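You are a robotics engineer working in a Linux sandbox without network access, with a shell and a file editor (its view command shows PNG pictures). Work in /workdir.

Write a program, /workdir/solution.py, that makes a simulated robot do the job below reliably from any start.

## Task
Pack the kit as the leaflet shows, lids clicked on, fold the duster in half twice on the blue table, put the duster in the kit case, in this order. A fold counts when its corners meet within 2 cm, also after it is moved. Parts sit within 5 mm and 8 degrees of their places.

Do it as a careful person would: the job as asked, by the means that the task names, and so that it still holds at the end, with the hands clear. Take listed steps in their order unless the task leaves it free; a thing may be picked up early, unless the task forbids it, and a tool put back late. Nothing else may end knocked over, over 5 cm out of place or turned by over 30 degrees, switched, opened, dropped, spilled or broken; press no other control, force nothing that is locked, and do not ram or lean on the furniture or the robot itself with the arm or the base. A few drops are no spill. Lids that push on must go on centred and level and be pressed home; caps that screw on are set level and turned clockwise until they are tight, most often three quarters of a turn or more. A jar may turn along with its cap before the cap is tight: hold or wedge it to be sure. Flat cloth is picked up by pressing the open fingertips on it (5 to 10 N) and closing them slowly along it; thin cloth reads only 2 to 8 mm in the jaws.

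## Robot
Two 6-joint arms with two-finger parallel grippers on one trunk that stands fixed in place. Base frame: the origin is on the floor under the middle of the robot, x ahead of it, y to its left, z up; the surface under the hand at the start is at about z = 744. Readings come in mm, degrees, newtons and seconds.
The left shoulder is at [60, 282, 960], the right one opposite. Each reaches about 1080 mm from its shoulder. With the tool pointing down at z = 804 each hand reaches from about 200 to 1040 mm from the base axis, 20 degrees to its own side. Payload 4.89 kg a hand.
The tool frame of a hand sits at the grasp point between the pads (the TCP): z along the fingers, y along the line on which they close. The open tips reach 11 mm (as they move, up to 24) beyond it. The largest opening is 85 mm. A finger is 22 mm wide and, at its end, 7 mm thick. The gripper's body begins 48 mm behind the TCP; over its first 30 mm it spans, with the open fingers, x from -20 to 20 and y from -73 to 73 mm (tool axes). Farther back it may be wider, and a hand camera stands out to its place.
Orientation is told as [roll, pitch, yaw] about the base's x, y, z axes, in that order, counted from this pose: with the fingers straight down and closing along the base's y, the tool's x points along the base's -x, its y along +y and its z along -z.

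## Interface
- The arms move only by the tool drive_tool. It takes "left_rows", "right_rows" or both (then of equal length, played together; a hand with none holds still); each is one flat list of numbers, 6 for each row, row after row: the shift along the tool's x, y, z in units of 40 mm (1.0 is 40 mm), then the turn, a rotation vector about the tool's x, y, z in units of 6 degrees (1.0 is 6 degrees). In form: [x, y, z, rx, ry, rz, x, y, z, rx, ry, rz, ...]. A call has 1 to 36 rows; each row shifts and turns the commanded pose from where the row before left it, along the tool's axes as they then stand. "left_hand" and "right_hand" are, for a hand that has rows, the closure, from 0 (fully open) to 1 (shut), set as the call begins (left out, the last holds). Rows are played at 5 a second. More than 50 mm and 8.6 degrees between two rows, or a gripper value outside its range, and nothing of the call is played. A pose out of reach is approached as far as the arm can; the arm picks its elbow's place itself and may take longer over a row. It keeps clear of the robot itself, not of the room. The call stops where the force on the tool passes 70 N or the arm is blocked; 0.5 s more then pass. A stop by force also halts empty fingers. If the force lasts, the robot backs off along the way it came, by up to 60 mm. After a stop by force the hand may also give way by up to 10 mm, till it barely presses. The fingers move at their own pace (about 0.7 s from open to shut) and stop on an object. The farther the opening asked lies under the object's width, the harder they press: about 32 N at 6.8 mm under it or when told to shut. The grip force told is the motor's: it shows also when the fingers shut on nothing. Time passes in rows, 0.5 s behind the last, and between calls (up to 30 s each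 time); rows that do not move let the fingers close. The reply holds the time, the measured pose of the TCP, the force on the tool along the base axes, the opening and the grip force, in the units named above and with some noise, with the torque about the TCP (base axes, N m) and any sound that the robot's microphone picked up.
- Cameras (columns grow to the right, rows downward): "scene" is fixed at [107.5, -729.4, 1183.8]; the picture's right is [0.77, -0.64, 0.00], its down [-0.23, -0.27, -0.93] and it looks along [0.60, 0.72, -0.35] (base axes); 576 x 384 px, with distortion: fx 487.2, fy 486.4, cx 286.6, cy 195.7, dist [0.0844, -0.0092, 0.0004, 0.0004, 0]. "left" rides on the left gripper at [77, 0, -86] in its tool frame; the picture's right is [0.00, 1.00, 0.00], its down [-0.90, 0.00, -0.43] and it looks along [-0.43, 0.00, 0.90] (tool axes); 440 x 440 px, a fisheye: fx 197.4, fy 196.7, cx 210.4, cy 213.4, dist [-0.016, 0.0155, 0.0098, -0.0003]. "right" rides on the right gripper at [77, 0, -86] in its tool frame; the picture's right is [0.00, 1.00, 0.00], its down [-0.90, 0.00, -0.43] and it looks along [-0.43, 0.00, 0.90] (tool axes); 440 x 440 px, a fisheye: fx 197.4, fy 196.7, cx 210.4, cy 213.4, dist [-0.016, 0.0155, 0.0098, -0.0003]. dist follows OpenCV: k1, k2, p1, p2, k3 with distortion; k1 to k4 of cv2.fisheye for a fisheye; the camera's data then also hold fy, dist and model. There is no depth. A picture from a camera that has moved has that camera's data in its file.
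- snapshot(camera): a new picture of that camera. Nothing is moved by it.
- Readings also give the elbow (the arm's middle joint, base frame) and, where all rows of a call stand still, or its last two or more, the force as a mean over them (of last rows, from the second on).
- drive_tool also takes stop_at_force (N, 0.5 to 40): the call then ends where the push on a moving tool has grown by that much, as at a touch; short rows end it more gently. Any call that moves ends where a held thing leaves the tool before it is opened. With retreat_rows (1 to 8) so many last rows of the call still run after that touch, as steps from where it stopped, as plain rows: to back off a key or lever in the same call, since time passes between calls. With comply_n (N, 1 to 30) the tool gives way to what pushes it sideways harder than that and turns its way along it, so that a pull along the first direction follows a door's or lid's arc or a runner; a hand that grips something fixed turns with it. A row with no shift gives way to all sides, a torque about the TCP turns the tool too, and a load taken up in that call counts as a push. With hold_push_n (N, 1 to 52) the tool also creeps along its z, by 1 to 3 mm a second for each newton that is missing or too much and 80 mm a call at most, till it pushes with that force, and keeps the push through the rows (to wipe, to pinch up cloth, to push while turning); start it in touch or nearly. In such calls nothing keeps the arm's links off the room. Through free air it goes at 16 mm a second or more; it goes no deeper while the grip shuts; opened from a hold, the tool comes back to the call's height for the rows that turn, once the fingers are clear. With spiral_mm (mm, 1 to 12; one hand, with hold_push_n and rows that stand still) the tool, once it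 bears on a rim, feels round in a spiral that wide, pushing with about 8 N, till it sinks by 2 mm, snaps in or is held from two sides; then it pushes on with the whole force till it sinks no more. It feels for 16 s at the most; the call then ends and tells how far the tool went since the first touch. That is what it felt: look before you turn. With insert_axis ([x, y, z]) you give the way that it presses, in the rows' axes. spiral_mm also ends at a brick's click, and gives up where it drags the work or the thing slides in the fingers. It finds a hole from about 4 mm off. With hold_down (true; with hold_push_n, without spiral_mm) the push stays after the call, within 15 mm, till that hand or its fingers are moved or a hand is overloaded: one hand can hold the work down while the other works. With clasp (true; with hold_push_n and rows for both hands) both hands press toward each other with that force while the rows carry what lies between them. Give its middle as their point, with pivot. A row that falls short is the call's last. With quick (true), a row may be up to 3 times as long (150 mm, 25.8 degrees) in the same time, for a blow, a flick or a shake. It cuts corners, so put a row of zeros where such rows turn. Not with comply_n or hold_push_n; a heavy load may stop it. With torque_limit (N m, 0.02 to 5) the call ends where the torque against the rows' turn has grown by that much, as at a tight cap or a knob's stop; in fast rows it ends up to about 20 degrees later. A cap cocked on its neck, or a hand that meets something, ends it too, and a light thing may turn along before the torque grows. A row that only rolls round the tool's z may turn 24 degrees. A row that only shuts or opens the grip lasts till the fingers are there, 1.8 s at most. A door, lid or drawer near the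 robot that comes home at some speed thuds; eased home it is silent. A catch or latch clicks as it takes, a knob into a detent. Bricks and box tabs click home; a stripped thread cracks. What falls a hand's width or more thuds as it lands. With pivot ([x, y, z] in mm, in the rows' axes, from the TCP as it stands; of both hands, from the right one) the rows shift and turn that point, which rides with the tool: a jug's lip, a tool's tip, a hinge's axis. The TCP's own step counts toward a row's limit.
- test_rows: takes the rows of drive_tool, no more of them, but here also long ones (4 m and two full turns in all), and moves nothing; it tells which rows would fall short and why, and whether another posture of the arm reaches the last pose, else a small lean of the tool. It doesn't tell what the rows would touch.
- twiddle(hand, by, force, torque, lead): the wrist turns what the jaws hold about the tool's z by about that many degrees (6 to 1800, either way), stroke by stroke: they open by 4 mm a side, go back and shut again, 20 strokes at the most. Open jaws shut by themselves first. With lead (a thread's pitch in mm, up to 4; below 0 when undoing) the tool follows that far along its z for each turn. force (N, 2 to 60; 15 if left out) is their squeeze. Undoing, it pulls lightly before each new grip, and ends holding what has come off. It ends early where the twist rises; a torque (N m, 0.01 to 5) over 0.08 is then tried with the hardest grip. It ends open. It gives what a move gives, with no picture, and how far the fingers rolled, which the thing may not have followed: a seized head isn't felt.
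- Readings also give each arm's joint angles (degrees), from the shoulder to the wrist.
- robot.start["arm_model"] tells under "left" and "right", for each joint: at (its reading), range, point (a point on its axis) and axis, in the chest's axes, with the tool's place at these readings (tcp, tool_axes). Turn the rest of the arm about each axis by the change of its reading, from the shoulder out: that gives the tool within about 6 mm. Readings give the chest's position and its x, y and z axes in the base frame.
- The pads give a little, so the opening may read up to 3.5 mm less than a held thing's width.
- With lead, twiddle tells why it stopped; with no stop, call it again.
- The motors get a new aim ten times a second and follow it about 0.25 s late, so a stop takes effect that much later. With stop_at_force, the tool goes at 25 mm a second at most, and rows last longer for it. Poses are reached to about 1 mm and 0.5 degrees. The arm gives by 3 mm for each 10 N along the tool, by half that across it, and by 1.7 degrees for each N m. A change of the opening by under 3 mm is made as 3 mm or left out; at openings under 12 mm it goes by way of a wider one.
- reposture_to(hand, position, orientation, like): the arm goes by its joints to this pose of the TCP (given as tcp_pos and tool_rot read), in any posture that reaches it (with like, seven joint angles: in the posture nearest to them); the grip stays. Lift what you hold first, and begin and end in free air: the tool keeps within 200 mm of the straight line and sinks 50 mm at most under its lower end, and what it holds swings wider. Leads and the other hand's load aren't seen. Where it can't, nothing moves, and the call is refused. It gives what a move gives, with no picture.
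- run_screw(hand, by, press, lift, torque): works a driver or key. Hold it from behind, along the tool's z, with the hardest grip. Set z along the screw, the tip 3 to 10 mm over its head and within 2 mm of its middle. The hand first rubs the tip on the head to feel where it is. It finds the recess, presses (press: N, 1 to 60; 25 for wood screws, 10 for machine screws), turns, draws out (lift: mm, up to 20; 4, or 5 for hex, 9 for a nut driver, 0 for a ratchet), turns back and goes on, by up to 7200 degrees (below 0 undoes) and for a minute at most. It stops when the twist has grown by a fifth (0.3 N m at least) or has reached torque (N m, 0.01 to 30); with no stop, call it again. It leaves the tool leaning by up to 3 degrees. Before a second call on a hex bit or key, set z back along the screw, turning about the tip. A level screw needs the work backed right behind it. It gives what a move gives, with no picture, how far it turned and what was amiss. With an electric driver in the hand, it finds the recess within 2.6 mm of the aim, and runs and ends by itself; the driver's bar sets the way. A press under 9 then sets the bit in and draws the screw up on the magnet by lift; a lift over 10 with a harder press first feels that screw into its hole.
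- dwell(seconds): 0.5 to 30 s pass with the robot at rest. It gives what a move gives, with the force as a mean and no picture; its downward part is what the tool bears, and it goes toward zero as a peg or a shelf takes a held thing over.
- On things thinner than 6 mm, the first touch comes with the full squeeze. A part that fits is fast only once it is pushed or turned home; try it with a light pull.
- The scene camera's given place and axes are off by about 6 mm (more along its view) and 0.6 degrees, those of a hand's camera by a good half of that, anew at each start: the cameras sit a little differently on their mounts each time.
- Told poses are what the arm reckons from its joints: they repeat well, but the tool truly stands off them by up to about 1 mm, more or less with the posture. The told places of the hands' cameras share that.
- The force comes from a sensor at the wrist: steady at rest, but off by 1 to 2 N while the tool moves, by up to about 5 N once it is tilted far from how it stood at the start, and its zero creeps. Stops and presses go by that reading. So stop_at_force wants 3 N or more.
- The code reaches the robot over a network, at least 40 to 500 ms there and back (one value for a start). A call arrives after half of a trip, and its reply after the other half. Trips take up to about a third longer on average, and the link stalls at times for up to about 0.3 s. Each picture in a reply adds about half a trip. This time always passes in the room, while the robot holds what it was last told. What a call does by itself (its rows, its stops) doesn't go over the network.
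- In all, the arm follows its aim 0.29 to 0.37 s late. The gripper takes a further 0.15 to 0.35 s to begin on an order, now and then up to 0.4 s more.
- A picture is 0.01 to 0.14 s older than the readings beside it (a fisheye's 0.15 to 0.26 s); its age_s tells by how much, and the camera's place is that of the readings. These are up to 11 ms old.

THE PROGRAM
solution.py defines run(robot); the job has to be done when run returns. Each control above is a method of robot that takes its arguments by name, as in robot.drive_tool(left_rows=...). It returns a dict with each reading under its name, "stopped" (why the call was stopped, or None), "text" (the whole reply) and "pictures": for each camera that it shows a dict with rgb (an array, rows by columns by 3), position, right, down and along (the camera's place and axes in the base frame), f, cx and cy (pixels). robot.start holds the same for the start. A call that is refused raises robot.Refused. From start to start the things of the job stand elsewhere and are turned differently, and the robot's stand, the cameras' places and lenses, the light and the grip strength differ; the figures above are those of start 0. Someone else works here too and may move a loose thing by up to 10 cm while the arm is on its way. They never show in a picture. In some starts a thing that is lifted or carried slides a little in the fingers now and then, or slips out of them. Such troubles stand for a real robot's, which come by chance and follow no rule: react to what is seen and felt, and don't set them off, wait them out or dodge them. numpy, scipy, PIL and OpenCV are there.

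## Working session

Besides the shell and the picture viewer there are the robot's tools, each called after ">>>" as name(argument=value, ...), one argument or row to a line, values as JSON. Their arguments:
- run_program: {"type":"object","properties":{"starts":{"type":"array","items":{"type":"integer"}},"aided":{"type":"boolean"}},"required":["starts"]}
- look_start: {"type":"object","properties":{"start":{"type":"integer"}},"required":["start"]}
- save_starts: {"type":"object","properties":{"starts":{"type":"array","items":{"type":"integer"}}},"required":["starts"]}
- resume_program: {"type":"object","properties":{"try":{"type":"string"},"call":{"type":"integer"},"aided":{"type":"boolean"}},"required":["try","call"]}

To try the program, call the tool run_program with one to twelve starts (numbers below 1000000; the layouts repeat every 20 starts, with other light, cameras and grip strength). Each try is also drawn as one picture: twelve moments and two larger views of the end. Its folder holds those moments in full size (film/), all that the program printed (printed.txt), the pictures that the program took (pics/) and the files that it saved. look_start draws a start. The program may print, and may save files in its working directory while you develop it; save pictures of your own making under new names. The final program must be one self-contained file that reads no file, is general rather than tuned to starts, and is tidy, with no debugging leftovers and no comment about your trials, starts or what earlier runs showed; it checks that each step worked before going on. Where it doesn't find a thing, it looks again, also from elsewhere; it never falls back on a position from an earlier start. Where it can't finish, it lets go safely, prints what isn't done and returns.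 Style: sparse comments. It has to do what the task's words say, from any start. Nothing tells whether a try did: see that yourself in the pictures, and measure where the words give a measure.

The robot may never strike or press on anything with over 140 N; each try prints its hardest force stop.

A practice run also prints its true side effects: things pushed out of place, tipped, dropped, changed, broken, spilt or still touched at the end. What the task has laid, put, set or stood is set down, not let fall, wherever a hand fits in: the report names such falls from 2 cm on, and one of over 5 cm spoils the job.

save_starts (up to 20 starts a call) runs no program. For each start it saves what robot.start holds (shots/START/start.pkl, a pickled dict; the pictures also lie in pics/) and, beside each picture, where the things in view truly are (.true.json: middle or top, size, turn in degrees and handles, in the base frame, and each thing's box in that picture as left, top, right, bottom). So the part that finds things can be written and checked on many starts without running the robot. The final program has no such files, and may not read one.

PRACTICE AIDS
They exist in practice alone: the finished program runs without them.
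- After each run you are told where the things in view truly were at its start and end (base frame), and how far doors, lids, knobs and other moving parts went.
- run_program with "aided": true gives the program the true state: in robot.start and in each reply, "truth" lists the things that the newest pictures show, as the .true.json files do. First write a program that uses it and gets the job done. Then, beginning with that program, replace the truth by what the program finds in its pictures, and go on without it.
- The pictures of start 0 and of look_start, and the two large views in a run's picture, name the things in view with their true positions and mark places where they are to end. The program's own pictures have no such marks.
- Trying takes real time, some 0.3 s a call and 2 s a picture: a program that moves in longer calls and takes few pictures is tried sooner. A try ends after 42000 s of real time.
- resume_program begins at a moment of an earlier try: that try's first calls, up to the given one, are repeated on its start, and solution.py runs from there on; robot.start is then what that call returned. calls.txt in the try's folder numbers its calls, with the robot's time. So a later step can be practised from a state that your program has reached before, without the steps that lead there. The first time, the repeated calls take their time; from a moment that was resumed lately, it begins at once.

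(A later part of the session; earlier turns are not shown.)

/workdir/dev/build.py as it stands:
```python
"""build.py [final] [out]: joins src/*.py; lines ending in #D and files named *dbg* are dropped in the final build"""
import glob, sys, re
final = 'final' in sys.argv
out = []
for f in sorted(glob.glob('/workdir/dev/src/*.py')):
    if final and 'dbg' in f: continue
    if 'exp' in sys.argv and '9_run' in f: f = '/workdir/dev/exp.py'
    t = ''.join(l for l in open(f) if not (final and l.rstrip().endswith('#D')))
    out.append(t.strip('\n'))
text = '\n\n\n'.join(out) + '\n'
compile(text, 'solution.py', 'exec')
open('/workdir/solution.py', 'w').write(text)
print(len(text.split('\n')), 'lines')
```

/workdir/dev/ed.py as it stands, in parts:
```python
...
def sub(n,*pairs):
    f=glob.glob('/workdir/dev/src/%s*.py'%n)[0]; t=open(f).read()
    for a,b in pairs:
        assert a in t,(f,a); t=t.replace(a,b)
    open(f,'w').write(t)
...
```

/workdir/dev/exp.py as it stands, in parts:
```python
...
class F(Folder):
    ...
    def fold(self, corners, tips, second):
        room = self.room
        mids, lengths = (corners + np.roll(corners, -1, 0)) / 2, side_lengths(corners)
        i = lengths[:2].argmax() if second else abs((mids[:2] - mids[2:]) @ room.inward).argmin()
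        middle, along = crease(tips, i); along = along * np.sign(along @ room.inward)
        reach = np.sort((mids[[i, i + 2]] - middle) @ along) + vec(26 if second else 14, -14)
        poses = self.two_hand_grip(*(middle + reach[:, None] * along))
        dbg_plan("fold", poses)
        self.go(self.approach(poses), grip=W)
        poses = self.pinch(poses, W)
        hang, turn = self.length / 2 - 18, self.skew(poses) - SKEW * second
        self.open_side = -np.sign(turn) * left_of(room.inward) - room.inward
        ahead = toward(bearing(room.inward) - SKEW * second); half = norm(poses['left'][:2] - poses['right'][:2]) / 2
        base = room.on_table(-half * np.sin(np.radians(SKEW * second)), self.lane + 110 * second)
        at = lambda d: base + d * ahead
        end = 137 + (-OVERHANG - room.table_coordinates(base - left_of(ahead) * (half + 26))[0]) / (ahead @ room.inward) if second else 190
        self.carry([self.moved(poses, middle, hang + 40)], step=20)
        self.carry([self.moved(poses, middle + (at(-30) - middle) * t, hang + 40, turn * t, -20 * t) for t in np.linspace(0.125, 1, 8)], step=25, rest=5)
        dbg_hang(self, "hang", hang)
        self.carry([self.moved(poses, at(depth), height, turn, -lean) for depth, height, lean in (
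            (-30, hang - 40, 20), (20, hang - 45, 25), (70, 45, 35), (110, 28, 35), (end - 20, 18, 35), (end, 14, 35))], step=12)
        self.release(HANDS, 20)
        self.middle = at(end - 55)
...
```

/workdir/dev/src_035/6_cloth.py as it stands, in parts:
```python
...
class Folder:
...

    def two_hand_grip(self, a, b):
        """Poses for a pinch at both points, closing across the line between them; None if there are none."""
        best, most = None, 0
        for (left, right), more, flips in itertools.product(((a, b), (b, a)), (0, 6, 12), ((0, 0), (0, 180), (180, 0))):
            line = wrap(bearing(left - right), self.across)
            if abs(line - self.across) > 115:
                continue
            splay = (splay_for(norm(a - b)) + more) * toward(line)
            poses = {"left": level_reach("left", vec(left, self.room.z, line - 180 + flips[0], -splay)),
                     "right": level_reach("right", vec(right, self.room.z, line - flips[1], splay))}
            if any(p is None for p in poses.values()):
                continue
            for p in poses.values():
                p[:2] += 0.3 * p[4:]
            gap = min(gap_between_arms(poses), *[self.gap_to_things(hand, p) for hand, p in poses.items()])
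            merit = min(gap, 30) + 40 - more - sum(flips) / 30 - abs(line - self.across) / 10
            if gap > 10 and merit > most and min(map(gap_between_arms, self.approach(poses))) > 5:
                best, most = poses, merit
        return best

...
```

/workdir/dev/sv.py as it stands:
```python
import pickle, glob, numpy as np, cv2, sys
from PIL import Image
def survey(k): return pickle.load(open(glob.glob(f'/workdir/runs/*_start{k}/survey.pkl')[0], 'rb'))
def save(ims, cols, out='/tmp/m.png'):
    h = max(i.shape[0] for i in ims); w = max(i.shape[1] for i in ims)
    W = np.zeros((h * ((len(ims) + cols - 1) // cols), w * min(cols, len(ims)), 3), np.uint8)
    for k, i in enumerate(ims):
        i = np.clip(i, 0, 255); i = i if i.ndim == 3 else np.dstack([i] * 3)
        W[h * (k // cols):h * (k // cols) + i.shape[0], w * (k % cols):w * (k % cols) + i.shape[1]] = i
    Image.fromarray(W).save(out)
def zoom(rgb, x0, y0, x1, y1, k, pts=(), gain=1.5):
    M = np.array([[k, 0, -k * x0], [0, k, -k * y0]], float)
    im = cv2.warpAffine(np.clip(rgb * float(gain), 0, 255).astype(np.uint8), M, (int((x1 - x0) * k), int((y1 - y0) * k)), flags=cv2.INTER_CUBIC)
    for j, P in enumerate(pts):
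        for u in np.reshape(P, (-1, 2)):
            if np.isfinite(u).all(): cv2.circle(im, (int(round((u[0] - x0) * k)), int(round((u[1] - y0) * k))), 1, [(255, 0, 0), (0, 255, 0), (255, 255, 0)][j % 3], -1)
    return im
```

```bash
cd /workdir && cat dev/src/2_vision.py dev/src/4_room.py
```

```text
def pixels(image, uv, blend=cv2.INTER_LINEAR):
    flat = np.resize(uv.astype(np.float32), (uv.size // 2048 + 1, 1024, 2))
    out = cv2.remap(image, flat, None, blend)
    return out.reshape(-1, *image.shape[2:])[:uv.size // 2].reshape(uv.shape[:-1] + image.shape[2:])


class Camera:
    """What is learnt about a hand's camera: the error of its mount and the table's tint in it."""

    def __init__(self):
        self.error = np.zeros(6)
        self.tint = None

    def learn_tint(self, views):
        chroma = np.vstack([v.chroma[20:230:3, 60:360:3].reshape(-1, 2) for v in views])
        blue = chroma[(chroma[:, 0] < -0.1) & (chroma[:, 1] < 0.12)]
        if len(blue) < 300:
            raise Trouble("the blue table is not in view")
        self.tint = np.median(blue, 0)
        for v in views:
            v.colours = None


class View:
    """A fisheye picture, with the pose of the tool and the boxes on it that block the sight."""

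    def __init__(self, picture, camera, tool, boxes):
        self.rgb = np.asarray(picture["rgb"], np.float32)
        self.grey = self.rgb.mean(2)
        self.blue = 120 * (self.rgb[..., 2] - self.rgb[..., 0]) / (self.grey + 6)
        self.camera, self.tool, self.boxes = camera, tool, boxes
        u, _, vt = np.linalg.svd(np.array([picture[k] for k in ("right", "down", "along")], float).T)
        self.told = vec(picture["position"]), u @ vt
        self.focal, self.centre = vec(picture["f"], picture["fy"]), vec(picture["cx"], picture["cy"])
        self.lens = vec(vec(picture["dist"])[::-1], 1)
        self.log = np.log(cv2.GaussianBlur(self.rgb, (0, 0), 0.7) + 6)
        r, g, b = self.log.transpose(2, 0, 1)
        self.chroma, self.light = np.dstack([r - b, g - (r + b) / 2]), g
        self.colours = None

    @property
    def eye(self):
        return self.told[0] + self.told[1] @ self.camera.error[:3]

    def project(self, points):
        q = (points - self.eye) @ self.told[1] @ spin(self.camera.error[3:])
        off = norm(q[..., :2]) + 1e-9
        angle = np.minimum(np.arctan2(off, q[..., 2]), 1.5)
        return q[..., :2] * (angle * np.polyval(self.lens, angle ** 2) / off)[..., None] * self.focal + self.centre

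    def sees(self, points):
        seen = norm(self.project(points) - self.centre) < 207
        eye = (self.eye - self.tool[0]) @ self.tool[1]
        ray = (points - self.eye) @ self.tool[1] + 1e-9
        for low, high in self.boxes:
            a, b = (low - eye) / ray, (high - eye) / ray
            seen &= np.minimum(a, b).max(-1) > np.minimum(np.maximum(a, b).min(-1), 1)
        return seen

    def colour(self, name, points):
        """How much the points look like the named colour, from 0 to 1."""
        if self.colours is None:
            warm, green = (self.chroma - self.camera.tint).transpose(2, 0, 1)
            table = ramp(abs(warm), 0.2, 0.09) * ramp(abs(green), 0.14, 0.07)
            light = self.light - np.median(self.light[table >= min(0.9, table.max())])
            grey = ramp(warm, 0.09, 0.2) * ramp(warm, 0.7, 0.5) * ramp(green, 0.2, 0.12)
            brown = ramp(warm, 0.38, 0.58) * ramp(green, 0.27, 0.18)
            white = grey * ramp(light, -0.35, 0.15)
            teal = ramp(green, 0.07, 0.16) * ramp(warm, 0.4, 0.2)
            self.colours = {
                "table": table * ramp(light, -1.2, -0.8), "grey": grey, "white": white,
                "black": grey * ramp(light, 0.55, -0.2), "brown": brown * ramp(light, 1.2, -0.2),
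                "wood": brown * ramp(light, -1.2, -0.05), "bottle": np.maximum(teal, 0.6 * white),
                "yellow": ramp(warm, 0.45, 0.85) * ramp(green, 0.08, 0.22)}
        return pixels(self.colours[name].astype(np.float32), self.project(points))

    def edges(self, points, tangents, kind, reach):
        """The strongest edge across an outline at each point: its pixel, normal and weight."""
        uv = self.project(points)
        along = unit(self.project(points + tangents / 2) - uv)
        normal = left_of(along)
        steps = np.arange(-reach - 1.25, reach + 1.3, 0.25)
        line = uv[:, None] + normal[:, None] * steps[:, None]
        image = {"hole": self.grey, "pad": self.grey, "case": self.blue, "part": self.rgb}[kind]
        profile = sum(pixels(image, line + k * along[:, None], cv2.INTER_CUBIC) for k in (-1, 0, 1))
        slope = ndimage.gaussian_filter1d(profile, 2.4, axis=1, order=1, mode="nearest") * 4 / 3
        slope = norm(slope) / 1.7 if kind == "part" else slope
        best = slope[:, 5:-5].argmax(1) + 5
        a, b, c = (slope[np.arange(len(uv)), best + k] for k in (-1, 0, 1))
        shift = steps[best] + np.clip((a - c) / np.minimum(a - 2 * b + c, -1e-9), -1, 1) / 8
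        return uv + normal * shift[:, None], normal, ramp(b, 1, 6) * (b >= np.maximum(a, c))


Outline = namedtuple("Outline", "view points tangents kind")


def silhouette(cloud, eye, count):
    """The shadow that an eye's rays cast of a cloud on the plane z = 0: its points and normals."""
    flat = eye[:2] + (cloud[:, :2] - eye[:2]) * eye[2] / (eye[2] - cloud[:, 2:])
    hull = flat[cv2.convexHull(flat.astype(np.float32), returnPoints=False).ravel()]
    centre, rays = (hull.min(0) + hull.max(0)) / 2, toward(np.arange(count) * 360 / count)
    normal = left_of(unit(hull - np.roll(hull, -1, 0)))
    nearness = rays @ normal.T / (((hull - centre) * normal).sum(1) + 1e-9)
    return at_height(centre + rays / nearness.max(1)[:, None], 0), at_height(normal[nearness.argmax(1)], 0)


def trace(view, shape, foot, yaw, size, tilt=0):
    points, normals = silhouette(shape.cloud(size, yaw, tilt), view.eye - foot, 48)
    return Outline(view, foot + points, np.cross(UP, normals), shape.kind)


def fit(model, guess, spread, reaches=(4, 2.5, 1.5)):
    """Moves model(x), a list of outlines, onto the pictures' edges. Gives x and the share that fits."""
    guess, spread = vec(guess), vec(spread)
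    x = guess.copy()
    for reach in reaches:
        outlines = model(x)
        seen = vec(*[o.view.sees(o.points) | (o.kind == "pad") for o in outlines])
        found = [o.view.edges(o.points, o.tangents, o.kind, reach) for o in outlines]
        edge, normal, weight = (np.concatenate(column) for column in zip(*found))

        def gaps(at):
            return ((np.vstack([o.view.project(o.points) for o in model(at)]) - edge) * normal).sum(1)

        start = gaps(x)
        slopes = np.stack([(gaps(x + d) - start) * 100 for d in np.eye(len(x)) / 100], 1)
        step, prior = 0 * x, 0.3 / spread ** 2
        for tolerance in reach / vec(1.5, 2, 3, 4, 5, 5):
            w = seen * weight / (1 + ((start + slopes @ step) / tolerance) ** 2) ** 2
            step = np.linalg.solve(slopes.T * w @ slopes + np.diag(prior), prior * (guess - x) - slopes.T * w @ start)
        x = x + step
    return x, (seen * weight * (abs(gaps(x)) < 0.8)).sum() / max(seen.sum(), 0.3 * len(seen))


def fit_solid(view, shape, foot, yaw, size, tilt):
    """Place and yaw of a solid, and the share of its outline that fits."""
    x, share = fit(lambda x: [trace(view, shape, vec(x[:2], foot[2]), x[2], x[3] / 100, tilt)],
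                   vec(foot[:2], yaw, size * 100), (10, 10, 10, 0.5))
    return x[:3], share


def pad_outline(view):
    """The silhouette of the open fingers' pads."""
    points, tangents = [], []
    for side in (-1, 1):
        corners = np.array([[9.55, 49.1, 8.3], [9.55, 42.1, 8.3], [-9.55, 42.1, 8.3], [-9.55, 42.1, -24]]) * (1, side, 1)
        for a, b in zip(corners, corners[1:]):
            points += [a + (b - a) * t for t in np.linspace(0.25, 0.75, 12)]
            tangents += [unit(b - a) * side] * 12
    tcp, axes = view.tool
    return Outline(view, tcp + np.array(points) @ axes.T, np.array(tangents) @ axes.T, "pad")


def find_pads(views):
    """Shifts the camera on its mount until the fingers are where its pictures have them."""
    view, points, tangents, _ = pad_outline(views[0])
    grey = np.mean([v.grey for v in views], 0)
    normal = left_of(unit(view.project(points + tangents) - view.project(points)))
    shifts = grid((-10, -12, -15), (10, 12, 15), 1.25).reshape(-1, 3)
    uv = view.project(points - (shifts @ view.told[1].T)[:, None])
    contrast = np.clip(pixels(grey, uv + 1.5 * normal) - pixels(grey, uv - 1.5 * normal), -25, 25)
    view.camera.error[:3] += shifts[contrast.mean(1).argmax()]


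def mosaic(views, colour, points):
    """A colour's strength at the points in each view, NaN where the view does not see them."""
    return np.array([np.where(v.sees(points), v.colour(colour, points), np.nan) for v in views])


def mean_seen(values, axis=0, unseen=0.0):
    count = np.isfinite(values).sum(axis)
    return np.where(count > 0, np.nansum(values, axis) / np.maximum(count, 1), unseen)


def search_case(views, middle, z, sizes):
    """The grey rectangle with table all round it: place, yaw (but for quarter turns) and size."""
    step = 5
    points = at_height(grid(middle - 750, middle + 750, step), z)
    image = mean_seen(mosaic(views, "grey", points) - mosaic(views, "table", points)).astype(np.float32)
    best = (-np.inf,)
    for yaw in range(0, 180, 3):
        places = (points[..., :2] - middle) @ spin(0, 0, yaw)[:2, :2].T
        turned = pixels(image, (places[..., ::-1] + 750) / step)
        for size in sizes:
            boxes = [2 * np.round(CASE.half[::-1] * size / step - 0.5).astype(int) + 1 + k for k in (-6, 0, 6)]
            inner, edge, outer = (cv2.boxFilter(turned, -1, tuple(map(int, b)), normalize=False) for b in boxes)
            score = (2 * edge - inner - outer) / (boxes[2].prod() - boxes[0].prod())
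            best = max(best, (score.max(), *(middle + places.reshape(-1, 2)[score.argmax()]), yaw, size))
    if best[0] < 0.4:
        raise Trouble("the case is not in view")
    return vec(best[1:])


Spot = namedtuple("Spot", "xy yaw tilt floor")  # floor: height over the table of what it rests on


def likeness(views, colour, cloud, feet, on_table):
    """How well a solid at each of the feet explains the views: its colour inside, another one around it."""
    scores, weights = [], []
    for v in views:
        eye = v.eye - feet.mean(0)
        points, normals = silhouette(cloud, eye, 24)
        rim, ring = (feet[:, None] + points + k * normals * (1.5 + norm(eye) / 130) for k in (-1, 1))
        inside = mosaic([v], colour, np.hstack([rim, feet[:, None] + (points[::2] + points.mean(0)) / 2]))[0]
        if on_table:
            around = 0.7 * mosaic([v], colour, ring)[0] + 0.3 * (1 - v.colour("table", ring))
            scores.append(mean_seen(inside, 1) - mean_seen(around, 1))
        else:
            step = abs(pixels(v.log, v.project(rim)) - pixels(v.log, v.project(ring))).max(-1)
            scores.append(np.sqrt(mean_seen(inside, 1)) * mean_seen(np.where(v.sees(ring), np.tanh(4 * step), np.nan), 1))
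        weights.append((np.isfinite(inside).mean(1) > 0.8) / norm(eye) ** 4)
    return (np.array(scores) * weights).sum(0) / (np.sum(weights, 0) + 1e-20)


def best_match(views, part, places, z, size, tilt=0, floor=0.0):
    """The part's likeliest spot among the places, and how likely it is."""
    views = sorted(views, key=lambda v: norm(v.eye[:2] - places[0]))[:4]
    yaws = range(0, 360, 15) if tilt else [0] if part.shape.round else range(0, 180, 10)
    scores = np.array([likeness(views, part.colour, part.shape.cloud(size, yaw, tilt), at_height(places, z + floor),
                                floor == 0) for yaw in yaws])
    turn, place = np.unravel_index(scores.argmax(), scores.shape)
    return Spot(places[place], yaws[turn], tilt, floor), scores.max()


def matches(views, part, places, z, size, tilt=0, floor=0.0):
    """The best match in each patch of places that have the part's colour, the best one first."""
    height = part.shape.cloud(size, 0, tilt)[:, 2].max()
    column = at_height(places, z + floor)[:, None] + UP * height * vec(0.1, 0.4, 0.7)[:, None]
    likely = places[mean_seen(mosaic(views, part.colour, column)).mean(1) > 0.25]
    patch = np.unique(likely // 80, axis=0, return_inverse=True)[1].ravel()
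    found = [best_match(views, part, likely[patch == n], z, size, tilt, floor) for n in set(patch)]
    return sorted(found, key=lambda f: -f[1])


def search_parts(views, parts, places, z, size):
    """Finds the upright parts among the places, no two at the same one."""
    sites, best = [], {}
    for row, part in enumerate(parts):
        for spot, score in matches(views, part, places, z, size):
            site = next((i for i, s in enumerate(sites) if norm(s - spot.xy) < 30), len(sites))
            if site == len(sites):
                sites.append(spot.xy)
            best.setdefault((row, site), (spot, score))
    gain = np.zeros((len(parts), len(sites)))
    for key, (_, score) in best.items():
        gain[key] = score * (score > 0.35)
    return {parts[r].name: best[r, s] for r, s in zip(*linear_sum_assignment(-gain ** 2)) if gain[r, s]}
class Room:
    """Where the table, the case and the loose parts are."""

    def __init__(self, rig):
        self.rig, self.z, self.size = rig, 744.0, 1.0
        self.spots, self.packed = {}, []
        views = [rig.view(hand, rig.robot.start["pictures"][hand]) for hand in HANDS]
        for v in views:
            v.camera.learn_tint([v])
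        self.find_table(views)

    def on_table(self, depth, sideways):
        return self.front + depth * self.inward + sideways * left_of(self.inward)

    def table_coordinates(self, xy):
        return (xy[..., :2] - self.front) @ np.stack([self.inward, left_of(self.inward)], 1)

    def in_case(self, *local):
        return self.case[:2] + spin(0, 0, self.case[2])[:2, :2] @ vec(*local) * self.size

    def case_coordinates(self, xy):
        return (xy[..., :2] - self.case[:2]) @ spin(0, 0, self.case[2])[:2, :2]

    def gap_to_case(self, xy):
        return norm(np.maximum(abs(self.case_coordinates(xy)) - CASE.half * self.size, 0))

    def obstacles(self, but=None):
        """Points of all that stands on the table, with their heights over it."""
        points = [at_height(self.cells[self.yellow][::3], 50.0), at_height(self.cells[self.gap_to_back < 0][::23], 80.0),
                  at_height(self.cells[self.gap_to_case(self.cells) == 0][::5], DECK * self.size)]
        for part in PARTS.values():
            spot = self.spots.get(part.name)
            if part.name in self.packed:
                spot = Spot(self.in_case(part.along, ROW), self.case[2], 0, part.seat * self.size)
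            if spot and part is not but:
                points.append(part.shape.cloud(self.size, spot.yaw, spot.tilt)[::4] + vec(spot.xy, spot.floor))
        return np.vstack(points)

    def find_table(self, views):
        points = grid((100, -1100), (1500, 1100), 4)
        blue = mean_seen(mosaic(views, "table", at_height(points, self.z))) > 0.5
        top = largest(ndimage.binary_opening(blue, iterations=3))
        if top.sum() < 5000:
            raise Trouble("the blue table is not in view")
        centre, sides, angle = cv2.minAreaRect(points[top].astype(np.float32))
        self.inward = toward(wrap(angle, 0, 90))
        self.depth, self.length = sorted(sides)
        self.front = centre - self.inward * self.depth / 2

    def fit_front_edge(self, views):
        sideways = np.linspace(-0.45, 0.45, 80)[:, None] * self.length
        along = np.tile(vec(left_of(self.inward), 0), (80, 1))

        def model(x):
            points = at_height(self.on_table(x[0] - np.radians(x[1]) * sideways, sideways), self.z)
            return [Outline(v, points, along, "case") for v in views]

        x, share = fit(model, (0, 0), (20, 2), (8, 5, 3, 2))
        if share > 0.4:
            self.front, self.inward = self.on_table(x[0], 0), toward(bearing(self.inward) + x[1])

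    def park(self, hand):
        home = vec(430, 640 * SIDE[hand], self.z + 310, 0, 0, 0)
        if norm(self.rig.pose(hand) - home) > 10:
            here = self.rig.pose(hand)
            self.rig.move({hand: [vec(here[:2], max(here[2], self.z + 200), here[3:]), home]})

    def overview(self, attempt=0):
        """Pictures of the whole table, from other places at each attempt."""
        views = []
        for depth, sideways in ((190, 500), (360, 330), (190, 160)):
            depth, sideways = depth - 40 * (attempt % 3), sideways + 60 * (attempt % 2)
            self.rig.travel({hand: vec(self.on_table(depth, sideways * SIDE[hand]), self.z + 270, 0, 0, 0)
                             for hand in HANDS}, grip=85, rest=1)
            views += [self.rig.view(hand) for hand in HANDS]
        return views

    def wells(self, view, case, size, z):
        """The rims of the wells that are still empty."""
        return [trace(view, p.well, vec(case[:2], z) + spin(0, 0, case[2]) @ vec(p.along, ROW, DECK) * size, case[2], size)
                for p in PARTS.values() if p.well and p.name not in self.packed]

    def calibrate(self, views, reaches):
        """Fits the case, the table's height and the cameras' mounts to the wells and the finger pads."""
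        cameras = list(self.rig.cameras.values())

        def model(x):
            cameras[0].error, cameras[1].error = x[5:11], x[11:]
            return [o for v in views for o in self.wells(v, x[:3], x[3] / 100, x[4]) + [pad_outline(v)]]

        x, share = fit(model, vec(self.case, self.size * 100, self.z, *[c.error for c in cameras]),
                       (8, 8, 3, 3, 8) + 2 * (2, 2, 2, 0.4, 0.4, 0.4), reaches)
        self.case, self.size, self.z = x[:3], x[3] / 100, x[4]
        dbg("calibrate", x, share)  #D
        return share

    def survey(self, attempt):
        """Finds the case and, with it, how the cameras sit."""
        views = self.overview(attempt)
        for camera in self.rig.cameras.values():
            own = [v for v in views if v.camera is camera]
            camera.error = np.zeros(6)
            camera.learn_tint(own)
            find_pads(own)
        found = search_case(views, self.on_table(self.depth / 2, 0), self.z + DECK, np.arange(0.9, 1.28, 0.04))
        self.size = found[3]
        self.case = max((vec(found[:2], found[2] + turn) for turn in (0, 90, 180, 270)), key=lambda case: fit(
            lambda x: [o for v in views for o in self.wells(v, x[:3], x[3] / 100, x[4])],
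            vec(case, self.size * 100, self.z), (8, 8, 3, 3, 8), (6, 4, 2.5))[1])
        hand = self.packer = min(HANDS, key=lambda h: distance(h, self.case))
        self.calibrate(views, (6, 4, 2.5, 1.5))
        self.park(OTHER[hand])
        row, close = self.in_case(0, ROW - 20), []
        for turn in (-75, 0, 75):
            self.rig.move({hand: vec(row, self.z + 140, bearing(self.inward) + turn, 0, 0)}, rest=1)
            close.append(self.rig.view(hand))
        if self.calibrate(views + close, (5, 3, 2, 1.5, 1.5)) < 0.6 or not self.track_case(close):
            raise Trouble("the wells of the case were not found")
        self.find_table(views)
        self.fit_front_edge(views)
        self.find_parts(views)

    def track_case(self, views, reaches=(6, 4, 2.5, 1.5)):
        def model(x):
            return [o for v in views for o in self.wells(v, x, self.size, self.z)
                    + [trace(v, CASE, vec(x[:2], self.z), x[2], self.size)]]

        case, share = fit(model, self.case, (4, 4, 2), reaches)
        dbg("track", case - self.case, share)  #D
        if share > 0.45:
            self.case = case
        return share > 0.45

    def look_again(self, attempt, lost=None):
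        views = self.overview(attempt)
        found = search_case(views, self.case[:2], self.z + DECK * self.size, [self.size])
        self.case = vec(found[:2], wrap(found[2], self.case[2], 90))
        self.track_case(views)
        places, found = self.find_parts(views)
        if lost:
            self.find_lost(views, lost, places, found)

    def find_lost(self, views, part, places, found):
        """Looks for a part that may have fallen over, or into the case."""
        local = grid(-CASE.half, CASE.half, 4).reshape(-1, 2)
        inside = self.case[:2] + local @ spin(0, 0, self.case[2])[:2, :2].T * self.size
        taken = np.array([(0, 9999)] + [(PARTS[name].along, ROW) for name in self.packed])
        deck = (local[:, 1] > TRAY[1] + TRAY_HALF[1]) & (cdist(local, taken).min(1) > 28)
        tray = (abs(local - TRAY) < TRAY_HALF - 8).all(1)
        options = [match for tilt in ([0] if part.shape is LID else [0, 90])
                   for where, floor in ((places, 0.0), (inside[tray], TRAY_FLOOR), (inside[deck], DECK - 2))
                   for match in matches(views, part, where, self.z, self.size, tilt, floor * self.size)]
        options = [(spot, score) for spot, score in options if score > 0.36 and not any(
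            name != part.name and norm(other.xy - spot.xy) < 30 and rival > score for name, (other, rival) in found.items())]
        dbg_lost(self, part, options)  #D
        if not options:
            raise Trouble(f"the {part.name} was not found")
        self.spots[part.name] = max(options, key=lambda o: o[1] - min(o[0].floor / 20, 0.4))[0]

    def find_parts(self, views):
        """Maps the bare table and the duster, and finds the loose parts."""
        cells = grid((0, -self.length / 2), (self.depth, self.length / 2), 3)
        self.cells = self.on_table(cells[..., :1], cells[..., 1:])
        points = at_height(self.cells, self.z)
        blue = mosaic(views, "table", points)
        self.bare = np.nan_to_num(blue).max(0) > 0.6
        self.yellow = largest((mean_seen(mosaic(views, "yellow", points)) > 0.4) & ~self.bare)
        outside = self.gap_to_case(self.cells) > 6
        thick = ndimage.distance_transform_edt(~self.bare & ~self.yellow & outside) > 14
        self.gap_to_back = 3 * (ndimage.distance_transform_edt(~thick) - 14)
        inside = (cells[..., 0] > 8) & (abs(cells[..., 1]) < self.length / 2 - 30) & (self.gap_to_back > 12)
        loose = [p for p in PARTS.values() if p.name not in self.packed]
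        places = self.cells[(mean_seen(blue, unseen=1) < 0.4) & inside & outside]
        found = search_parts(views, loose, places, self.z, self.size)
        self.spots = {name: spot for name, (spot, _) in found.items()}
        dbg_parts(self, views)  #D
        return places, found
```

```bash
cd /workdir && cat dev/src/5_pack.py dev/ex.sh dev/dry.py dev/peek.py dev/tops.py dev/cs.py dev/ed.py dev/callat.py
```

```text
class Packer:
    """Puts the parts in their places in the case. Heights of feet are counted from the table."""

    def __init__(self, room):
        self.room, self.rig, self.size = room, room.rig, room.size
        self.holder = None

    def girth(self, part):
        return 2 * part.shape.half[0] * self.size

    def holds(self, hand, part):
        return hand == self.holder and -7.5 < self.rig.width(hand) - self.girth(part) < 7

    def grasp_pose(self, part, xy, foot, yaw):
        return vec(xy[:2], self.room.z + foot + part.hold * self.size - tip_gain(self.girth(part)), yaw, 0, 0)

    def freest_yaw(self, hand, part, spot):
        """The yaw at which the open hand has most room around the part."""
        ahead, half = heading(hand, spot.xy), min(self.girth(part) + 20, 85) / 2
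        yaws = ahead + np.arange(-150, 151, 10) if part.shape.round else wrap(spot.yaw + vec(90, 270), ahead)
        points = self.room.obstacles(part) - vec(spot.xy, spot.floor + part.hold * self.size)
        boxes = [((-11, -half - 9, 0), (11, half + 9, 99)), ((-20, -half - 30, 28), (20, half + 30, 199)),
                 ((-45, -73, 70), (45, 73, 199)), ((-105, -25, 88), (0, 25, 199))]

        def room_at(yaw):
            local = points @ spin(0, 0, yaw)
            gap = min(np.maximum(low - local, local - high).max(1).min() for low, high in boxes)
            return min(gap, 25) - abs(yaw - ahead) / 30 - 99 * (abs(yaw - ahead) > 160)

        return max(yaws, key=room_at)

    def carry(self, hand, part, goal, clearance=20):
        """Takes the held part to the goal by the lowest way."""
        room, start, points = self.room, self.rig.pose(hand), self.room.obstacles(part)
        radius, hold = norm(part.shape.points[:, :2]).max() * self.size, part.hold * self.size
        ground = self.grasp_pose(part, goal, 0, 0)[2]
        sag = np.clip(part.shape.height * self.size - hold - clearance, 2, 25)  # it may slide in the fingers
        t = np.linspace(0, 1, 3 + int(max(norm(goal[:2] - start[:2]) / 20, abs(goal[3] - start[3]) / 7)))[:, None]
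        ways = []
        for bend in np.arange(-180, 181, 45):
            way = start + (goal - start) * t
            way[:, :2] += left_of(unit(goal[:2] - start[:2])) * bend * 4 * t * (1 - t)
            headroom = np.interp(cdist(way[:, :2], points[:, :2]), vec(radius + 22, radius + 34, 90, 112, 125),
                                 vec(-sag, hold + 30, hold + 70, hold + 88, 250))
            foot = np.maximum(points[:, 2] - headroom, 0).max(1) + clearance
            way[:, 2] = ground + foot
            astray = (np.maximum(90 - room.table_coordinates(way)[:, 0], 0) + np.maximum(distance(hand, way) - 890, 0)
                      + np.maximum(330 - distance(hand, way), 0))
            ways.append((norm(np.diff(way[:, :2], axis=0)) @ (foot + astray)[1:], way))
        way = min(ways, key=lambda w: w[0])[1]
        way[-1, 2] = max(way[-1, 2], goal[2])
        self.rig.move({hand: way}, step=28, rest=1)
        if not self.holds(hand, part):
            raise Trouble(f"the {part.name} slipped from the fingers")

    def sight(self, hand, part, spot, within):
        """Checks in a new picture that the part is still there, and tells exactly where."""
        view, z = self.rig.view(hand), self.room.z
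        places = spot.xy + grid((-within, -within), (within, within), 2).reshape(-1, 2)
        options = []
        for tilt in (0,) if part.shape is LID else (0, 90):
            match, score = best_match([view], part, places, z, self.size, tilt, spot.floor)
            place, share = fit_solid(view, part.shape, vec(match.xy, z + spot.floor), match.yaw, self.size, tilt)
            options.append((match, place, score, share))
            if share > 0.6:
                break
        spot, place, score, share = max(options, key=lambda o: o[2] + o[3] - o[0].tilt / 450)
        dbg_pick(self.room, hand, part, place, score, share, within)  #D
        if score < 0.4:
            raise Trouble(f"the {part.name} is not where it was")
        return spot._replace(xy=place[:2], yaw=place[2]) if share > 0.4 else spot

    def pick(self, hand, part):
        rig, room = self.rig, self.room
        room.park(OTHER[hand])
        spot, here = room.spots[part.name], rig.pose(hand)
        yaw = self.freest_yaw(hand, part, spot)
        over = vec(spot.xy + 60 * toward(yaw), room.z + 125 * self.size, yaw, 0, 0)
        rig.move({hand: [vec(here[:2], max(here[2], over[2]), here[3:]), over]}, grip=self.girth(part) + 20, rest=1)
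        spot = room.spots[part.name] = self.sight(hand, part, spot, 20)
        if spot.tilt:
            self.stand_up(hand, part, spot)
            raise Trouble(f"the {part.name} had fallen over")
        grasp = self.grasp_pose(part, spot.xy, spot.floor, yaw if part.shape.round else wrap(spot.yaw + 90, yaw, 180))
        top = room.z + spot.floor + part.shape.height * self.size
        rig.move({hand: [vec(grasp[:2], over[2], grasp[3:]), vec(grasp[:2], top + 10, grasp[3:])]}, step=35, rest=1)
        if norm(self.sight(hand, part, spot, 14).xy - spot.xy) > 10 + spot.floor:
            raise Trouble(f"the {part.name} has been moved")
        self.seize(hand, part, grasp)

    def seize(self, hand, part, grasp, short=3):
        if self.rig.move({hand: grasp}, step=5, stop_at_force=6) and self.rig.pose(hand)[2] > grasp[2] + short:
            raise Trouble(f"the fingers met something at the {part.name}")
        self.rig.stay([hand], 1, grip=self.girth(part) - 10)
        self.holder = hand
        if not self.holds(hand, part):
            raise Trouble(f"the fingers missed the {part.name}")

    def lower(self, hand, goal):
        """Goes down till the touch; tells how far above the goal it came."""
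        self.rig.move({hand: goal - vec(0, 0, 8, 0, 0, 0)}, step=3, stop_at_force=4)
        return self.rig.pose(hand)[2] - goal[2]

    def let_go(self, hand, part):
        self.rig.stay([hand], 1, grip=self.girth(part) + 9)
        self.holder = None
        self.rig.shift([hand], UP * ((part.shape.height - part.hold) * self.size + 18), step=20)

    def free_place(self, hand, part, near, clearance=85):
        """Bare table that both this hand and the packing hand reach."""
        room = self.room
        cells = room.cells[::4, ::4].reshape(-1, 2)
        free = np.minimum(ndimage.distance_transform_edt(np.pad(room.bare, 1))[1:-1:4, 1:-1:4].ravel() * 3,
                          cdist(cells, self.room.obstacles(part)[:, :2]).min(1))
        far = np.maximum(np.maximum(distance(hand, cells), distance(room.packer, cells)), 1230 - cells[:, 0])
        return cells[(np.minimum(free, clearance) - np.maximum(far, 850) - norm(cells - near) / 50).argmax()]

    def set_down(self, hand, part, clearance=20):
        xy = self.free_place(hand, part, self.rig.pose(hand)[:2])
        yaw = (heading(hand, xy) + heading(self.room.packer, xy)) / 2
        self.carry(hand, part, self.grasp_pose(part, xy, 0, yaw), clearance)
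        self.lower(hand, self.grasp_pose(part, xy, 0, yaw))
        self.let_go(hand, part)
        self.room.spots[part.name] = Spot(xy, yaw + 90, 0, 0.0)

    def stand_up(self, hand, part, spot):
        """Takes a lying part with the fingers leaning toward its foot, and sets it down turned upright."""
        rig, room = self.rig, self.room
        ahead, height = heading(hand, spot.xy), part.shape.height * self.size
        yaw, hold = np.clip(wrap(spot.yaw + 180, ahead), ahead - 168, ahead + 168), max(0.4 * height, 13)
        grasp = vec(spot.xy + toward(yaw) * (height / 2 - hold), room.z + spot.floor + 7, yaw, 30 * toward(yaw))
        rig.move({hand: [grasp + vec(0, 0, 120, 0, 0, 0), grasp + vec(0, 0, 60, 0, 0, 0)]}, rest=1)
        self.seize(hand, part, grasp, short=12)
        xy = self.free_place(hand, part, room.on_table(150, 0), 140)
        yaw = heading(hand, xy) + 90 * SIDE[hand]
        goal = vec(xy, room.z + hold, yaw, -60 * toward(yaw))
        rig.move({hand: [grasp + vec(0, 0, 110, 0, 0, 0), goal + vec(0, 0, 90, 0, 0, 0), goal + vec(0, 0, 30, 0, 0, 0)]},
                 step=25)
        self.lower(hand, goal - vec(0, 0, 10, 0, 0, 0))
        rig.stay([hand], 1, grip=self.girth(part) + 20)
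        self.holder = None
        rig.shift([hand], -70 * rig.tool(hand)[1][:, 2], step=15)
        rig.move({hand: [rig.pose(hand) + vec(0, 0, 120, 0, 0, 0), vec(xy, room.z + 200, yaw, 0, 0)]})

    def put(self, hand, part):
        rig, room = self.rig, self.room
        xy, seat = room.in_case(part.along, ROW), part.seat * self.size
        yaw = wrap(room.case[2] + (0 if part.shape.round else 90), heading(hand, xy), 180)
        self.carry(hand, part, self.grasp_pose(part, xy, seat + 34, yaw))
        half, foot = part.shape.half[::-1] * self.size + 2, TIP - tip_gain(self.girth(part)) + part.hold * self.size
        view = rig.view(hand, held=[(vec(-half, foot - part.shape.height * self.size - 2), vec(half, foot + 2))])
        if not room.track_case([view]):
            raise Trouble("the case is not where it was")
        goal = self.grasp_pose(part, room.in_case(part.along, ROW), seat, wrap(room.case[2], yaw, 90))
        dbg_put(room, hand, part, goal, foot)  #D
        rig.move({hand: vec(goal[:2], min(rig.pose(hand)[2], goal[2] + 24 + part.shape.height / 3), goal[3:])}, step=15, rest=1)
        high = self.lower(hand, goal)
        dbg("high", part.name, high)  #D
        for radius in (3, 6):
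            if 3.5 < high < 15 * self.size:
                rig.stay([hand], 3, hold_push_n=10, spiral_mm=radius)
                high, before = rig.pose(hand)[2] - goal[2], high
                dbg("spiral", part.name, rig.pose(hand)[:3] - goal[:3])  #D
                if high < before - 3:
                    break
        if not -6 < high < 10:
            raise Trouble(f"the {part.name} does not go in")
        self.let_go(hand, part)
        self.press(hand, part)

    def press(self, hand, part):
        """Feels with shut fingertips that the part is down, and clicks a lid on."""
        rig, pose = self.rig, self.rig.pose(hand)
        top = vec(pose[:2], self.room.z + (part.seat + part.shape.height) * self.size, pose[3], 0, 0)
        rig.stay([hand], 1, grip=0)
        high = self.lower(hand, top)
        home = abs(high) < 3 and not part.on
        dbg("top", part.name, high)  #D
        if part.on and abs(high) < 4:
            for force in (35, 52):
                rig.stay([hand], 8, hold_push_n=force)
                home = "snap" in rig.now["text"] or "click" in rig.now["text"]
                dbg("pressed", part.name, force, rig.pose(hand)[:3] - top[:3], home)  #D
                if home:
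                    break
            home = home or rig.pose(hand)[2] - top[2] < 0.8
        rig.shift([hand], UP * (15 + 0.46 * rig.force(hand)[2]), step=15)
        if not home:
            rig.stay([hand], 1, grip=self.girth(part) + 16)
            self.seize(hand, part, self.grasp_pose(part, top, part.seat * self.size + high, top[3]))
            raise Trouble(f"the {part.name} is not home")

    def recover(self, part):
        """Sets down what a hand still holds and takes the hands up."""
        for hand in HANDS:
            if self.holds(hand, part):
                self.set_down(hand, part, 45)
        self.rig.rise(HANDS, self.room.z + 200)

    def pack(self, part):
        room, hand = self.room, self.room.packer
        for attempt in range(9):
            try:
                if attempt:
                    self.recover(part)
                    room.look_again(attempt, part)
                if part.name not in room.spots:
                    raise Trouble(f"the {part.name} was not found")
                own, other = (distance(h, room.spots[part.name].xy) for h in (hand, OTHER[hand]))
                if own > max(890, other) or other < 300:
                    self.pick(OTHER[hand], part)
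                    self.set_down(OTHER[hand], part)
                self.pick(hand, part)
                self.put(hand, part)
                room.packed.append(part.name)
                return
            except Trouble as trouble:
                reason = trouble
                dbg("TROUBLE", part.name, trouble)  #D
                pass  #D
        self.recover(part)
        raise reason
d=$(ls -d /workdir/runs/* | tail -1); echo $d; grep -E "^(SHEET|TRY|HANG|WIDTH|TROUBLE)|out of reach|stopped" $d/log.txt | grep -v "as was" | sed 's/\[array.*//; s/  */ /g; s/, /,/g' | cut -c1-${1:-200}
"""dry.py RUN K SHEET.. : runs solution.run on a kinematic stand-in that replays the given 'sheet' pictures (catches exceptions only)"""
import sys, os; sys.path[:0]=['/workdir']
import solution as S; from solution import *
run_,k=int(sys.argv[1]),int(sys.argv[2]); SH=pickle.load(open('/workdir/runs/%03d_start%d/shots.pkl'%(run_,k),'rb'))
sheets=[s for s in SH if s['tag']=='sheet']; seq=[sheets[int(a)] for a in sys.argv[3:]]
d='/tmp/dry_start%d'%k; os.makedirs(d,exist_ok=True); os.chdir(d); open('log.txt','w')
class Fake:
    Refused=RuntimeError
    def __init__(s): s.start=s.r=dict(seq[0]['now'],text='',stopped=None); s.cur=seq[0]
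    def dwell(s,**k): return s.r
    def snapshot(s,camera):
        if sys._getframe(3).f_code.co_name=='look' and seq: s.cur=seq.pop(0)
        return dict(pictures={camera:s.cur['pic']},truth=list(s.cur['T'].values()))
    def drive_tool(s,**k):
        r=s.r=dict(s.r,stopped=None,text=''); touch='stop_at_force' in k
        for h in HANDS:
            if h+'_rows' not in k: continue
            rows=np.reshape(k[h+'_rows'],(-1,6)); assert len(rows)<=36 and norm(rows[:,:3]).max()<1.25*(1+2*k.get('quick',0)) and norm(rows[:,3:]).max()<1.433*(1+2*k.get('quick',0)),rows
            p=vec(r[h+'_tcp_pos']); F=np.diag([-1.,1,-1]); R=Rotation.from_euler('xyz',r[h+'_tool_rot'],degrees=True).as_matrix()@F
            for q in rows[:6 if touch else None]: p=p+R@q[:3]*40; R=R@spin(q[3:]*6)
            r[h+'_tcp_pos']=p.round(1).tolist(); r[h+'_tool_rot']=Rotation.from_matrix(R@F).as_euler('xyz',degrees=True).round(1).tolist()
            if h+'_hand' in k: r[h+'_gripper_width']=max(85*(1-k[h+"_hand"]),5.5)
            r[h+'_force']=r[h+'_mean force']=[0,0,k.get('hold_push_n',0)]
        r['time']+=len(rows)/5+.8
        if touch: r.update(stopped='touch',text='as was asked')
        return r
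S.run(Fake()); os.system('grep -c . log.txt; grep TROUBLE log.txt | head -5; grep -E "^    [0-9]" log.txt | tail -1 | cut -c1-20')
"""peek.py RUN [tags] : pictures with these tags"""
import sys,glob,pickle,cv2
from sv import save
SH=pickle.load(open(glob.glob('/workdir/runs/%03d_*/shots.pkl'%int(sys.argv[1]))[0],'rb')); tags=sys.argv[2:] or ['peek']; ims=[]
for t in tags:
  for s in SH:
    if s['tag']==t:
        im=s['pic']['rgb']; im=(cv2.resize(im[40:330,60:380],None,fx=1.2,fy=1.2) if t=='peek' else cv2.resize(im[20:419],(384,348))).copy(); cv2.putText(im,s.get('label',''),(2,14),0,.5,(255,0,0)); ims.append(im)
save(ims,5)
"""tops.py RUN [starts] [-s scale] : one row of top views per start"""
import sys,glob,cv2,numpy as np
from sv import save
a=sys.argv[1:]; sc=0.42; cols=10; last=None
for o in ('-s','-c','-l'):
    if o in a:
        i=a.index(o); v=float(a[i+1]); del a[i:i+2]
        if o=='-s': sc=v
        elif o=='-c': cols=int(v)
        else: last=int(v)
run=int(a[0]); ks=a[1:] or sorted((d.split('start')[-1] for d in glob.glob(f'/workdir/runs/{run:03d}_start*')),key=int)
ims=[]
for k in ks:
    fs=sorted(glob.glob(f'/workdir/runs/{run:03d}_start{k}/top*.png'))
    for f in fs[-(last or 0):]:
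        im=cv2.resize(cv2.imread(f)[...,::-1],None,fx=sc,fy=sc,interpolation=cv2.INTER_AREA); cv2.putText(im,k+'/'+f[-6:-4],(2,12),0,.45,(255,255,255)); ims.append(im)
    while fs and len(ims)%cols and not last: ims.append(0*im)
save(ims,cols)
"""cs.py RUN [starts]: compact cloth story"""
import sys,glob,re
run=int(sys.argv[1]); ks=sys.argv[2:] or sorted((d.split('start')[-1] for d in glob.glob(f'/workdir/runs/{run:03d}_start*')),key=int)
for k in ks:
    out=[]; fol=False
    for l in open(f'/workdir/runs/{run:03d}_start{k}/log.txt'):
        w=l.split()
        if not w: continue
        if w[0]=='SHEET':
            d=sorted(int(x) for x in re.findall(r'\d\d:(\d+)',l)); 
            out.append('|%s'%w[1]+(' <%s>'%','.join(str(x) for x in d if x<200) if fol else ' %s'%w[-1]))
        elif w[0]=='PLAN': out.append(w[1]); fol=w[1] in('fold','stow')
        elif w[0]=='WIDTH': out.append('w'+re.search(r'\[(.*?)\]',l)[1].replace(' ',''))
        elif w[0]=='HANG':
            d=sorted(int(x) for x in re.findall(r'\d\d:(\d+)',l))
            out.append('s%d'%float(w[2]) if w[1]=='span' else w[1][0]+'<%s>'%','.join(str(x) for x in d if x<200))
        elif w[0]=='TROUBLE': out.append('!!'+' '.join(w[2:])[:44]+'!!')
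    print(k,*out)
import glob
def sub(n,*pairs):
    f=glob.glob('/workdir/dev/src/%s*.py'%n)[0]; t=open(f).read()
    for a,b in pairs:
        assert a in t,(f,a); t=t.replace(a,b)
    open(f,'w').write(t)
def cut(n,a,b,new):
    f=glob.glob('/workdir/dev/src/%s*.py'%n)[0]; t=open(f).read(); i=t.index(a); j=t.index(b,i) if b else len(t)
    open(f,'w').write(t[:i]+new+t[j:])
"""callat.py RUN K pattern: number of the call before each matching log line"""
import sys,re
d='/workdir/runs/%03d_start%s/'%(int(sys.argv[1]),sys.argv[2]); n=0
for l in open(d+'log.txt'):
    if re.match(r'    \d|  #',l): n+=1
    elif re.search(sys.argv[3],l): print(n,l[:70].strip())
```

```bash
cd /workdir && bash dev/ex.sh | cut -c1-260 | tail -40; ls runs/041_start63 runs/041_start63/*/ | head -60
```

```text
/workdir/runs/041_start63
SHEET 0 True 86050 [[398,-84,2],[401,211,3],[110,210,3],[105,-80,3]] 10:295 20:411 21:291 30:292 31:415 32:289 1.0
WIDTH [2.4,2.8]
HANG pinched 0 tip 11.71 [[382,-85,2],[385,212,3],[129,213,3],[122,-81,2]] 10:297 20:391 21:256 30:259 31:393 32:294
HANG hang 128.77 tip 168.81 [[-31,-84,36],[-40,210,38],[-44,211,46],[-43,-82,39]] 10:294 20:294 21:8 30:12 31:292 32:292
SHEET 1 True 43624 [[57,-83,3],[59,214,2],[64,211,4],[60,-82,5]] 10:296 20:293 21:6 30:3 31:295 32:292 0.52
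WIDTH [6.0,2.4]
HANG pinched 0 tip 15.55 [[61,-66,3],[56,196,2],[60,194,4],[63,-65,5]] 10:262 20:259 21:5 30:2 31:261 32:258
HANG hang 128.77 tip 169.53 [[-26,248,27],[-21,246,27],[-9,234,36],[-33,254,35]] 10:5 20:23 21:19 30:12 31:16 32:30
SHEET 2 True 21014 [[32,230,6],[33,231,5],[40,223,2],[35,230,9]] 10:1 20:11 21:11 30:4 31:4 32:11 0.26
TRY bite -45.73
 699.1 r [330.9,149.5,753.4] [-44.7,0.0,113.5] F[-5.6,1.0,6.8] w78.4 right hand out of reach,approached as far as the arm can: row 8 (row 8: the arm would meet the robot's body; 
TROUBLE a hand did not get where it was sent
runs/041_start63:
calls.txt
film
film.png
log.txt
pics
printed.txt
shots.pkl
solution.py
top00.png
top01.png
top02.png

runs/041_start63/film/:
00_582s.png
01_582s.png
02_613s.png
03_613s.png
04_613s.png
05_647s.png
06_647s.png
07_682s.png
08_682s.png
09_682s.png
10_699s.png
11_699s.png

runs/041_start63/pics/:
280_right.json
280_right.png
283_right.json
283_right.png
296_right.json
296_right.png
299_right.json
299_right.png
305_right.json
305_right.png
319_right.json
319_right.png
322_right.json
322_right.png
329_right.json
329_right.png
```

```bash
cd /workdir
cd dev && python3 - <<'E'
from ed import *
sub('6',("def two_hand_grip(self, a, b):","def two_hand_grip(self, a, b, either=True):"),("((a, b), (b, a)), (0, 6, 12)","[(a, b), (b, a)][:1 + either], (0, 6, 12)"))
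t=open('exp.py').read()
t=t.replace("poses = self.two_hand_grip(*(middle + reach[:, None] * along))","poses = self.two_hand_grip(*(middle + reach[::-1, None] * along), either=not second)")
open('exp.py','w').write(t)
E
cd .. && python3 dev/build.py exp && python3 dev/dry.py 35 71 3 4 5 8
```

```text
1574 lines
89
    901.6 left_hand=
```

>>> resume_program(
  try="035_start63",
  call=237,
  aided=true,
)

```text
start 63: the program ran to its end; ended at 750 s after 72 calls; force stops 0; side effects: none; picture: runs/042_start63/film.png
truly, at the start (base frame, mm): kit case middle [630.0, -339.0, 753.0], turned 95.0 degrees; cleaner bottle middle [429.0, 44.0, 789.0], turned -155.0 degrees; suede brush middle [381.0, 329.0, 758.0], turned 108.0 degrees; brown cream jar middle [456.0, -87.0, 761.0], turned -97.0 degrees; black cream jar middle [603.0, 330.0, 761.0], turned 163.0 degrees; bottle cap middle [402.0, 228.0, 753.0], turned 24.0 degrees; brown jar lid middle [618.0, 1.0, 747.0], turned 149.0 degrees; black jar lid middle [674.0, -97.0, 747.0], turned 130.0 degrees; duster middle [660.0, 234.0, 761.0], its own corners [[582.0, 294.0, 747.0], [650.0, 224.0, 742.0], [615.0, 183.0, 764.0], [696.0, 334.0, 742.0]], 26% lying open; blue table top [680.0, -60.0, 741.0], turned -86.0 degrees; kit case top [677.0, -336.0, 745.0], turned 95.0 degrees; kit leaflet middle [927.0, -169.0, 868.0], turned -86.0 degrees
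truly, at the end (base frame, mm): kit case middle [632.0, -340.0, 753.0], turned 95.0 degrees; cleaner bottle middle [540.0, -454.0, 799.0], turned 98.0 degrees; suede brush middle [525.0, -246.0, 768.0], turned 95.0 degrees; brown cream jar middle [537.0, -389.0, 771.0], turned 152.0 degrees; black cream jar middle [531.0, -314.0, 771.0], turned 122.0 degrees; bottle cap middle [540.0, -454.0, 840.0], turned -126.0 degrees; brown jar lid middle [537.0, -389.0, 790.0], turned 38.0 degrees; black jar lid middle [531.0, -314.0, 790.0], turned 58.0 degrees; duster middle [687.0, -351.0, 749.0], its own corners [[727.0, -262.0, 750.0], [740.0, -268.0, 746.0], [736.0, -267.0, 753.0], [726.0, -261.0, 749.0]], 27% lying open; blue table top [680.0, -60.0, 741.0], turned -86.0 degrees; kit case top [679.0, -336.0, 745.0], turned 95.0 degrees; kit leaflet middle [927.0, -169.0, 868.0], turned -86.0 degrees
```

```bash
cd /workdir && bash dev/ex.sh | cut -c1-200 | tail -40; cd dev; python3 peek.py 42 own sheet
```

```text
/workdir/runs/042_start63
SHEET 0 True 86019 [[398,-84,2],[401,211,3],[110,210,3],[105,-80,3]] 10:295 20:411 21:291 30:292 31:415 32:289 1.0
WIDTH [2.4,2.4]
HANG pinched 0 tip 11.81 [[382,-85,2],[386,211,3],[129,212,3],[123,-82,2]] 10:296 20:390 21:257 30:258 31:393 32:294
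HANG hang 128.74 tip 168.75 [[-32,-84,36],[-38,210,38],[-45,211,46],[-45,-82,41]] 10:294 20:294 21:10 30:13 31:292 32:292
SHEET 1 True 43666 [[57,-84,3],[58,212,2],[62,209,4],[59,-84,5]] 10:295 20:292 21:6 30:2 31:295 32:292 0.52
WIDTH [3.2,2.8]
HANG pinched 0 tip 14.47 [[57,-66,3],[61,198,2],[67,194,4],[60,-67,5]] 10:263 20:260 21:7 30:3 31:264 32:261
HANG hang 128.74 tip 169.07 [[-80,108,38],[-81,114,36],[-94,121,46],[-65,110,38]] 10:6 20:20 21:17 30:14 31:16 32:31
SHEET 2 True 20946 [[-13,60,3],[-23,73,1],[-20,75,8],[-11,61,2]] 10:16 20:16 21:7 30:2 31:17 32:17 0.26
TRY bite 8.93
 700.8 r [292.9,-14.8,753.3] [-45.0,-0.1,113.8] F[0.5,1.4,-1.6] w76.0 right hand out of reach,approached as far as the arm can: row 8 (row 8: the arm would meet the robot's body; 
HANG under 0 tip -4.38 [[-13,60,3],[-23,73,1],[-20,75,8],[-11,61,2]] 10:16 20:16 21:7 30:2 31:17 32:17
HANG lifted 0 tip 23.43 [[-11,61,12],[-13,77,10],[-14,78,23],[-5,63,6]] 10:16 20:20 21:13 30:8 31:17 32:24
WIDTH [4.8]
HANG shut 0 tip 5.02 [[-12,61,11],[-13,79,6],[-22,74,15],[-8,62,7]] 10:18 20:16 21:13 30:5 31:18 32:19
HANG up 0 tip 318.21 [[43,80,327],[37,95,322],[39,95,334],[43,79,323]] 10:17 20:17 21:12 30:4 31:17 32:20
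HANG laid 0 tip 23.35 [[385,-220,31],[398,-233,26],[395,-224,37],[385,-221,27]] 10:19 20:12 21:14 30:4 31:17 32:15
SHEET 3 True 22410 [[393,-211,10],[406,-218,6],[402,-217,13],[392,-210,9]] 10:14 20:10 21:8 30:1 31:15 32:12 0.27
```

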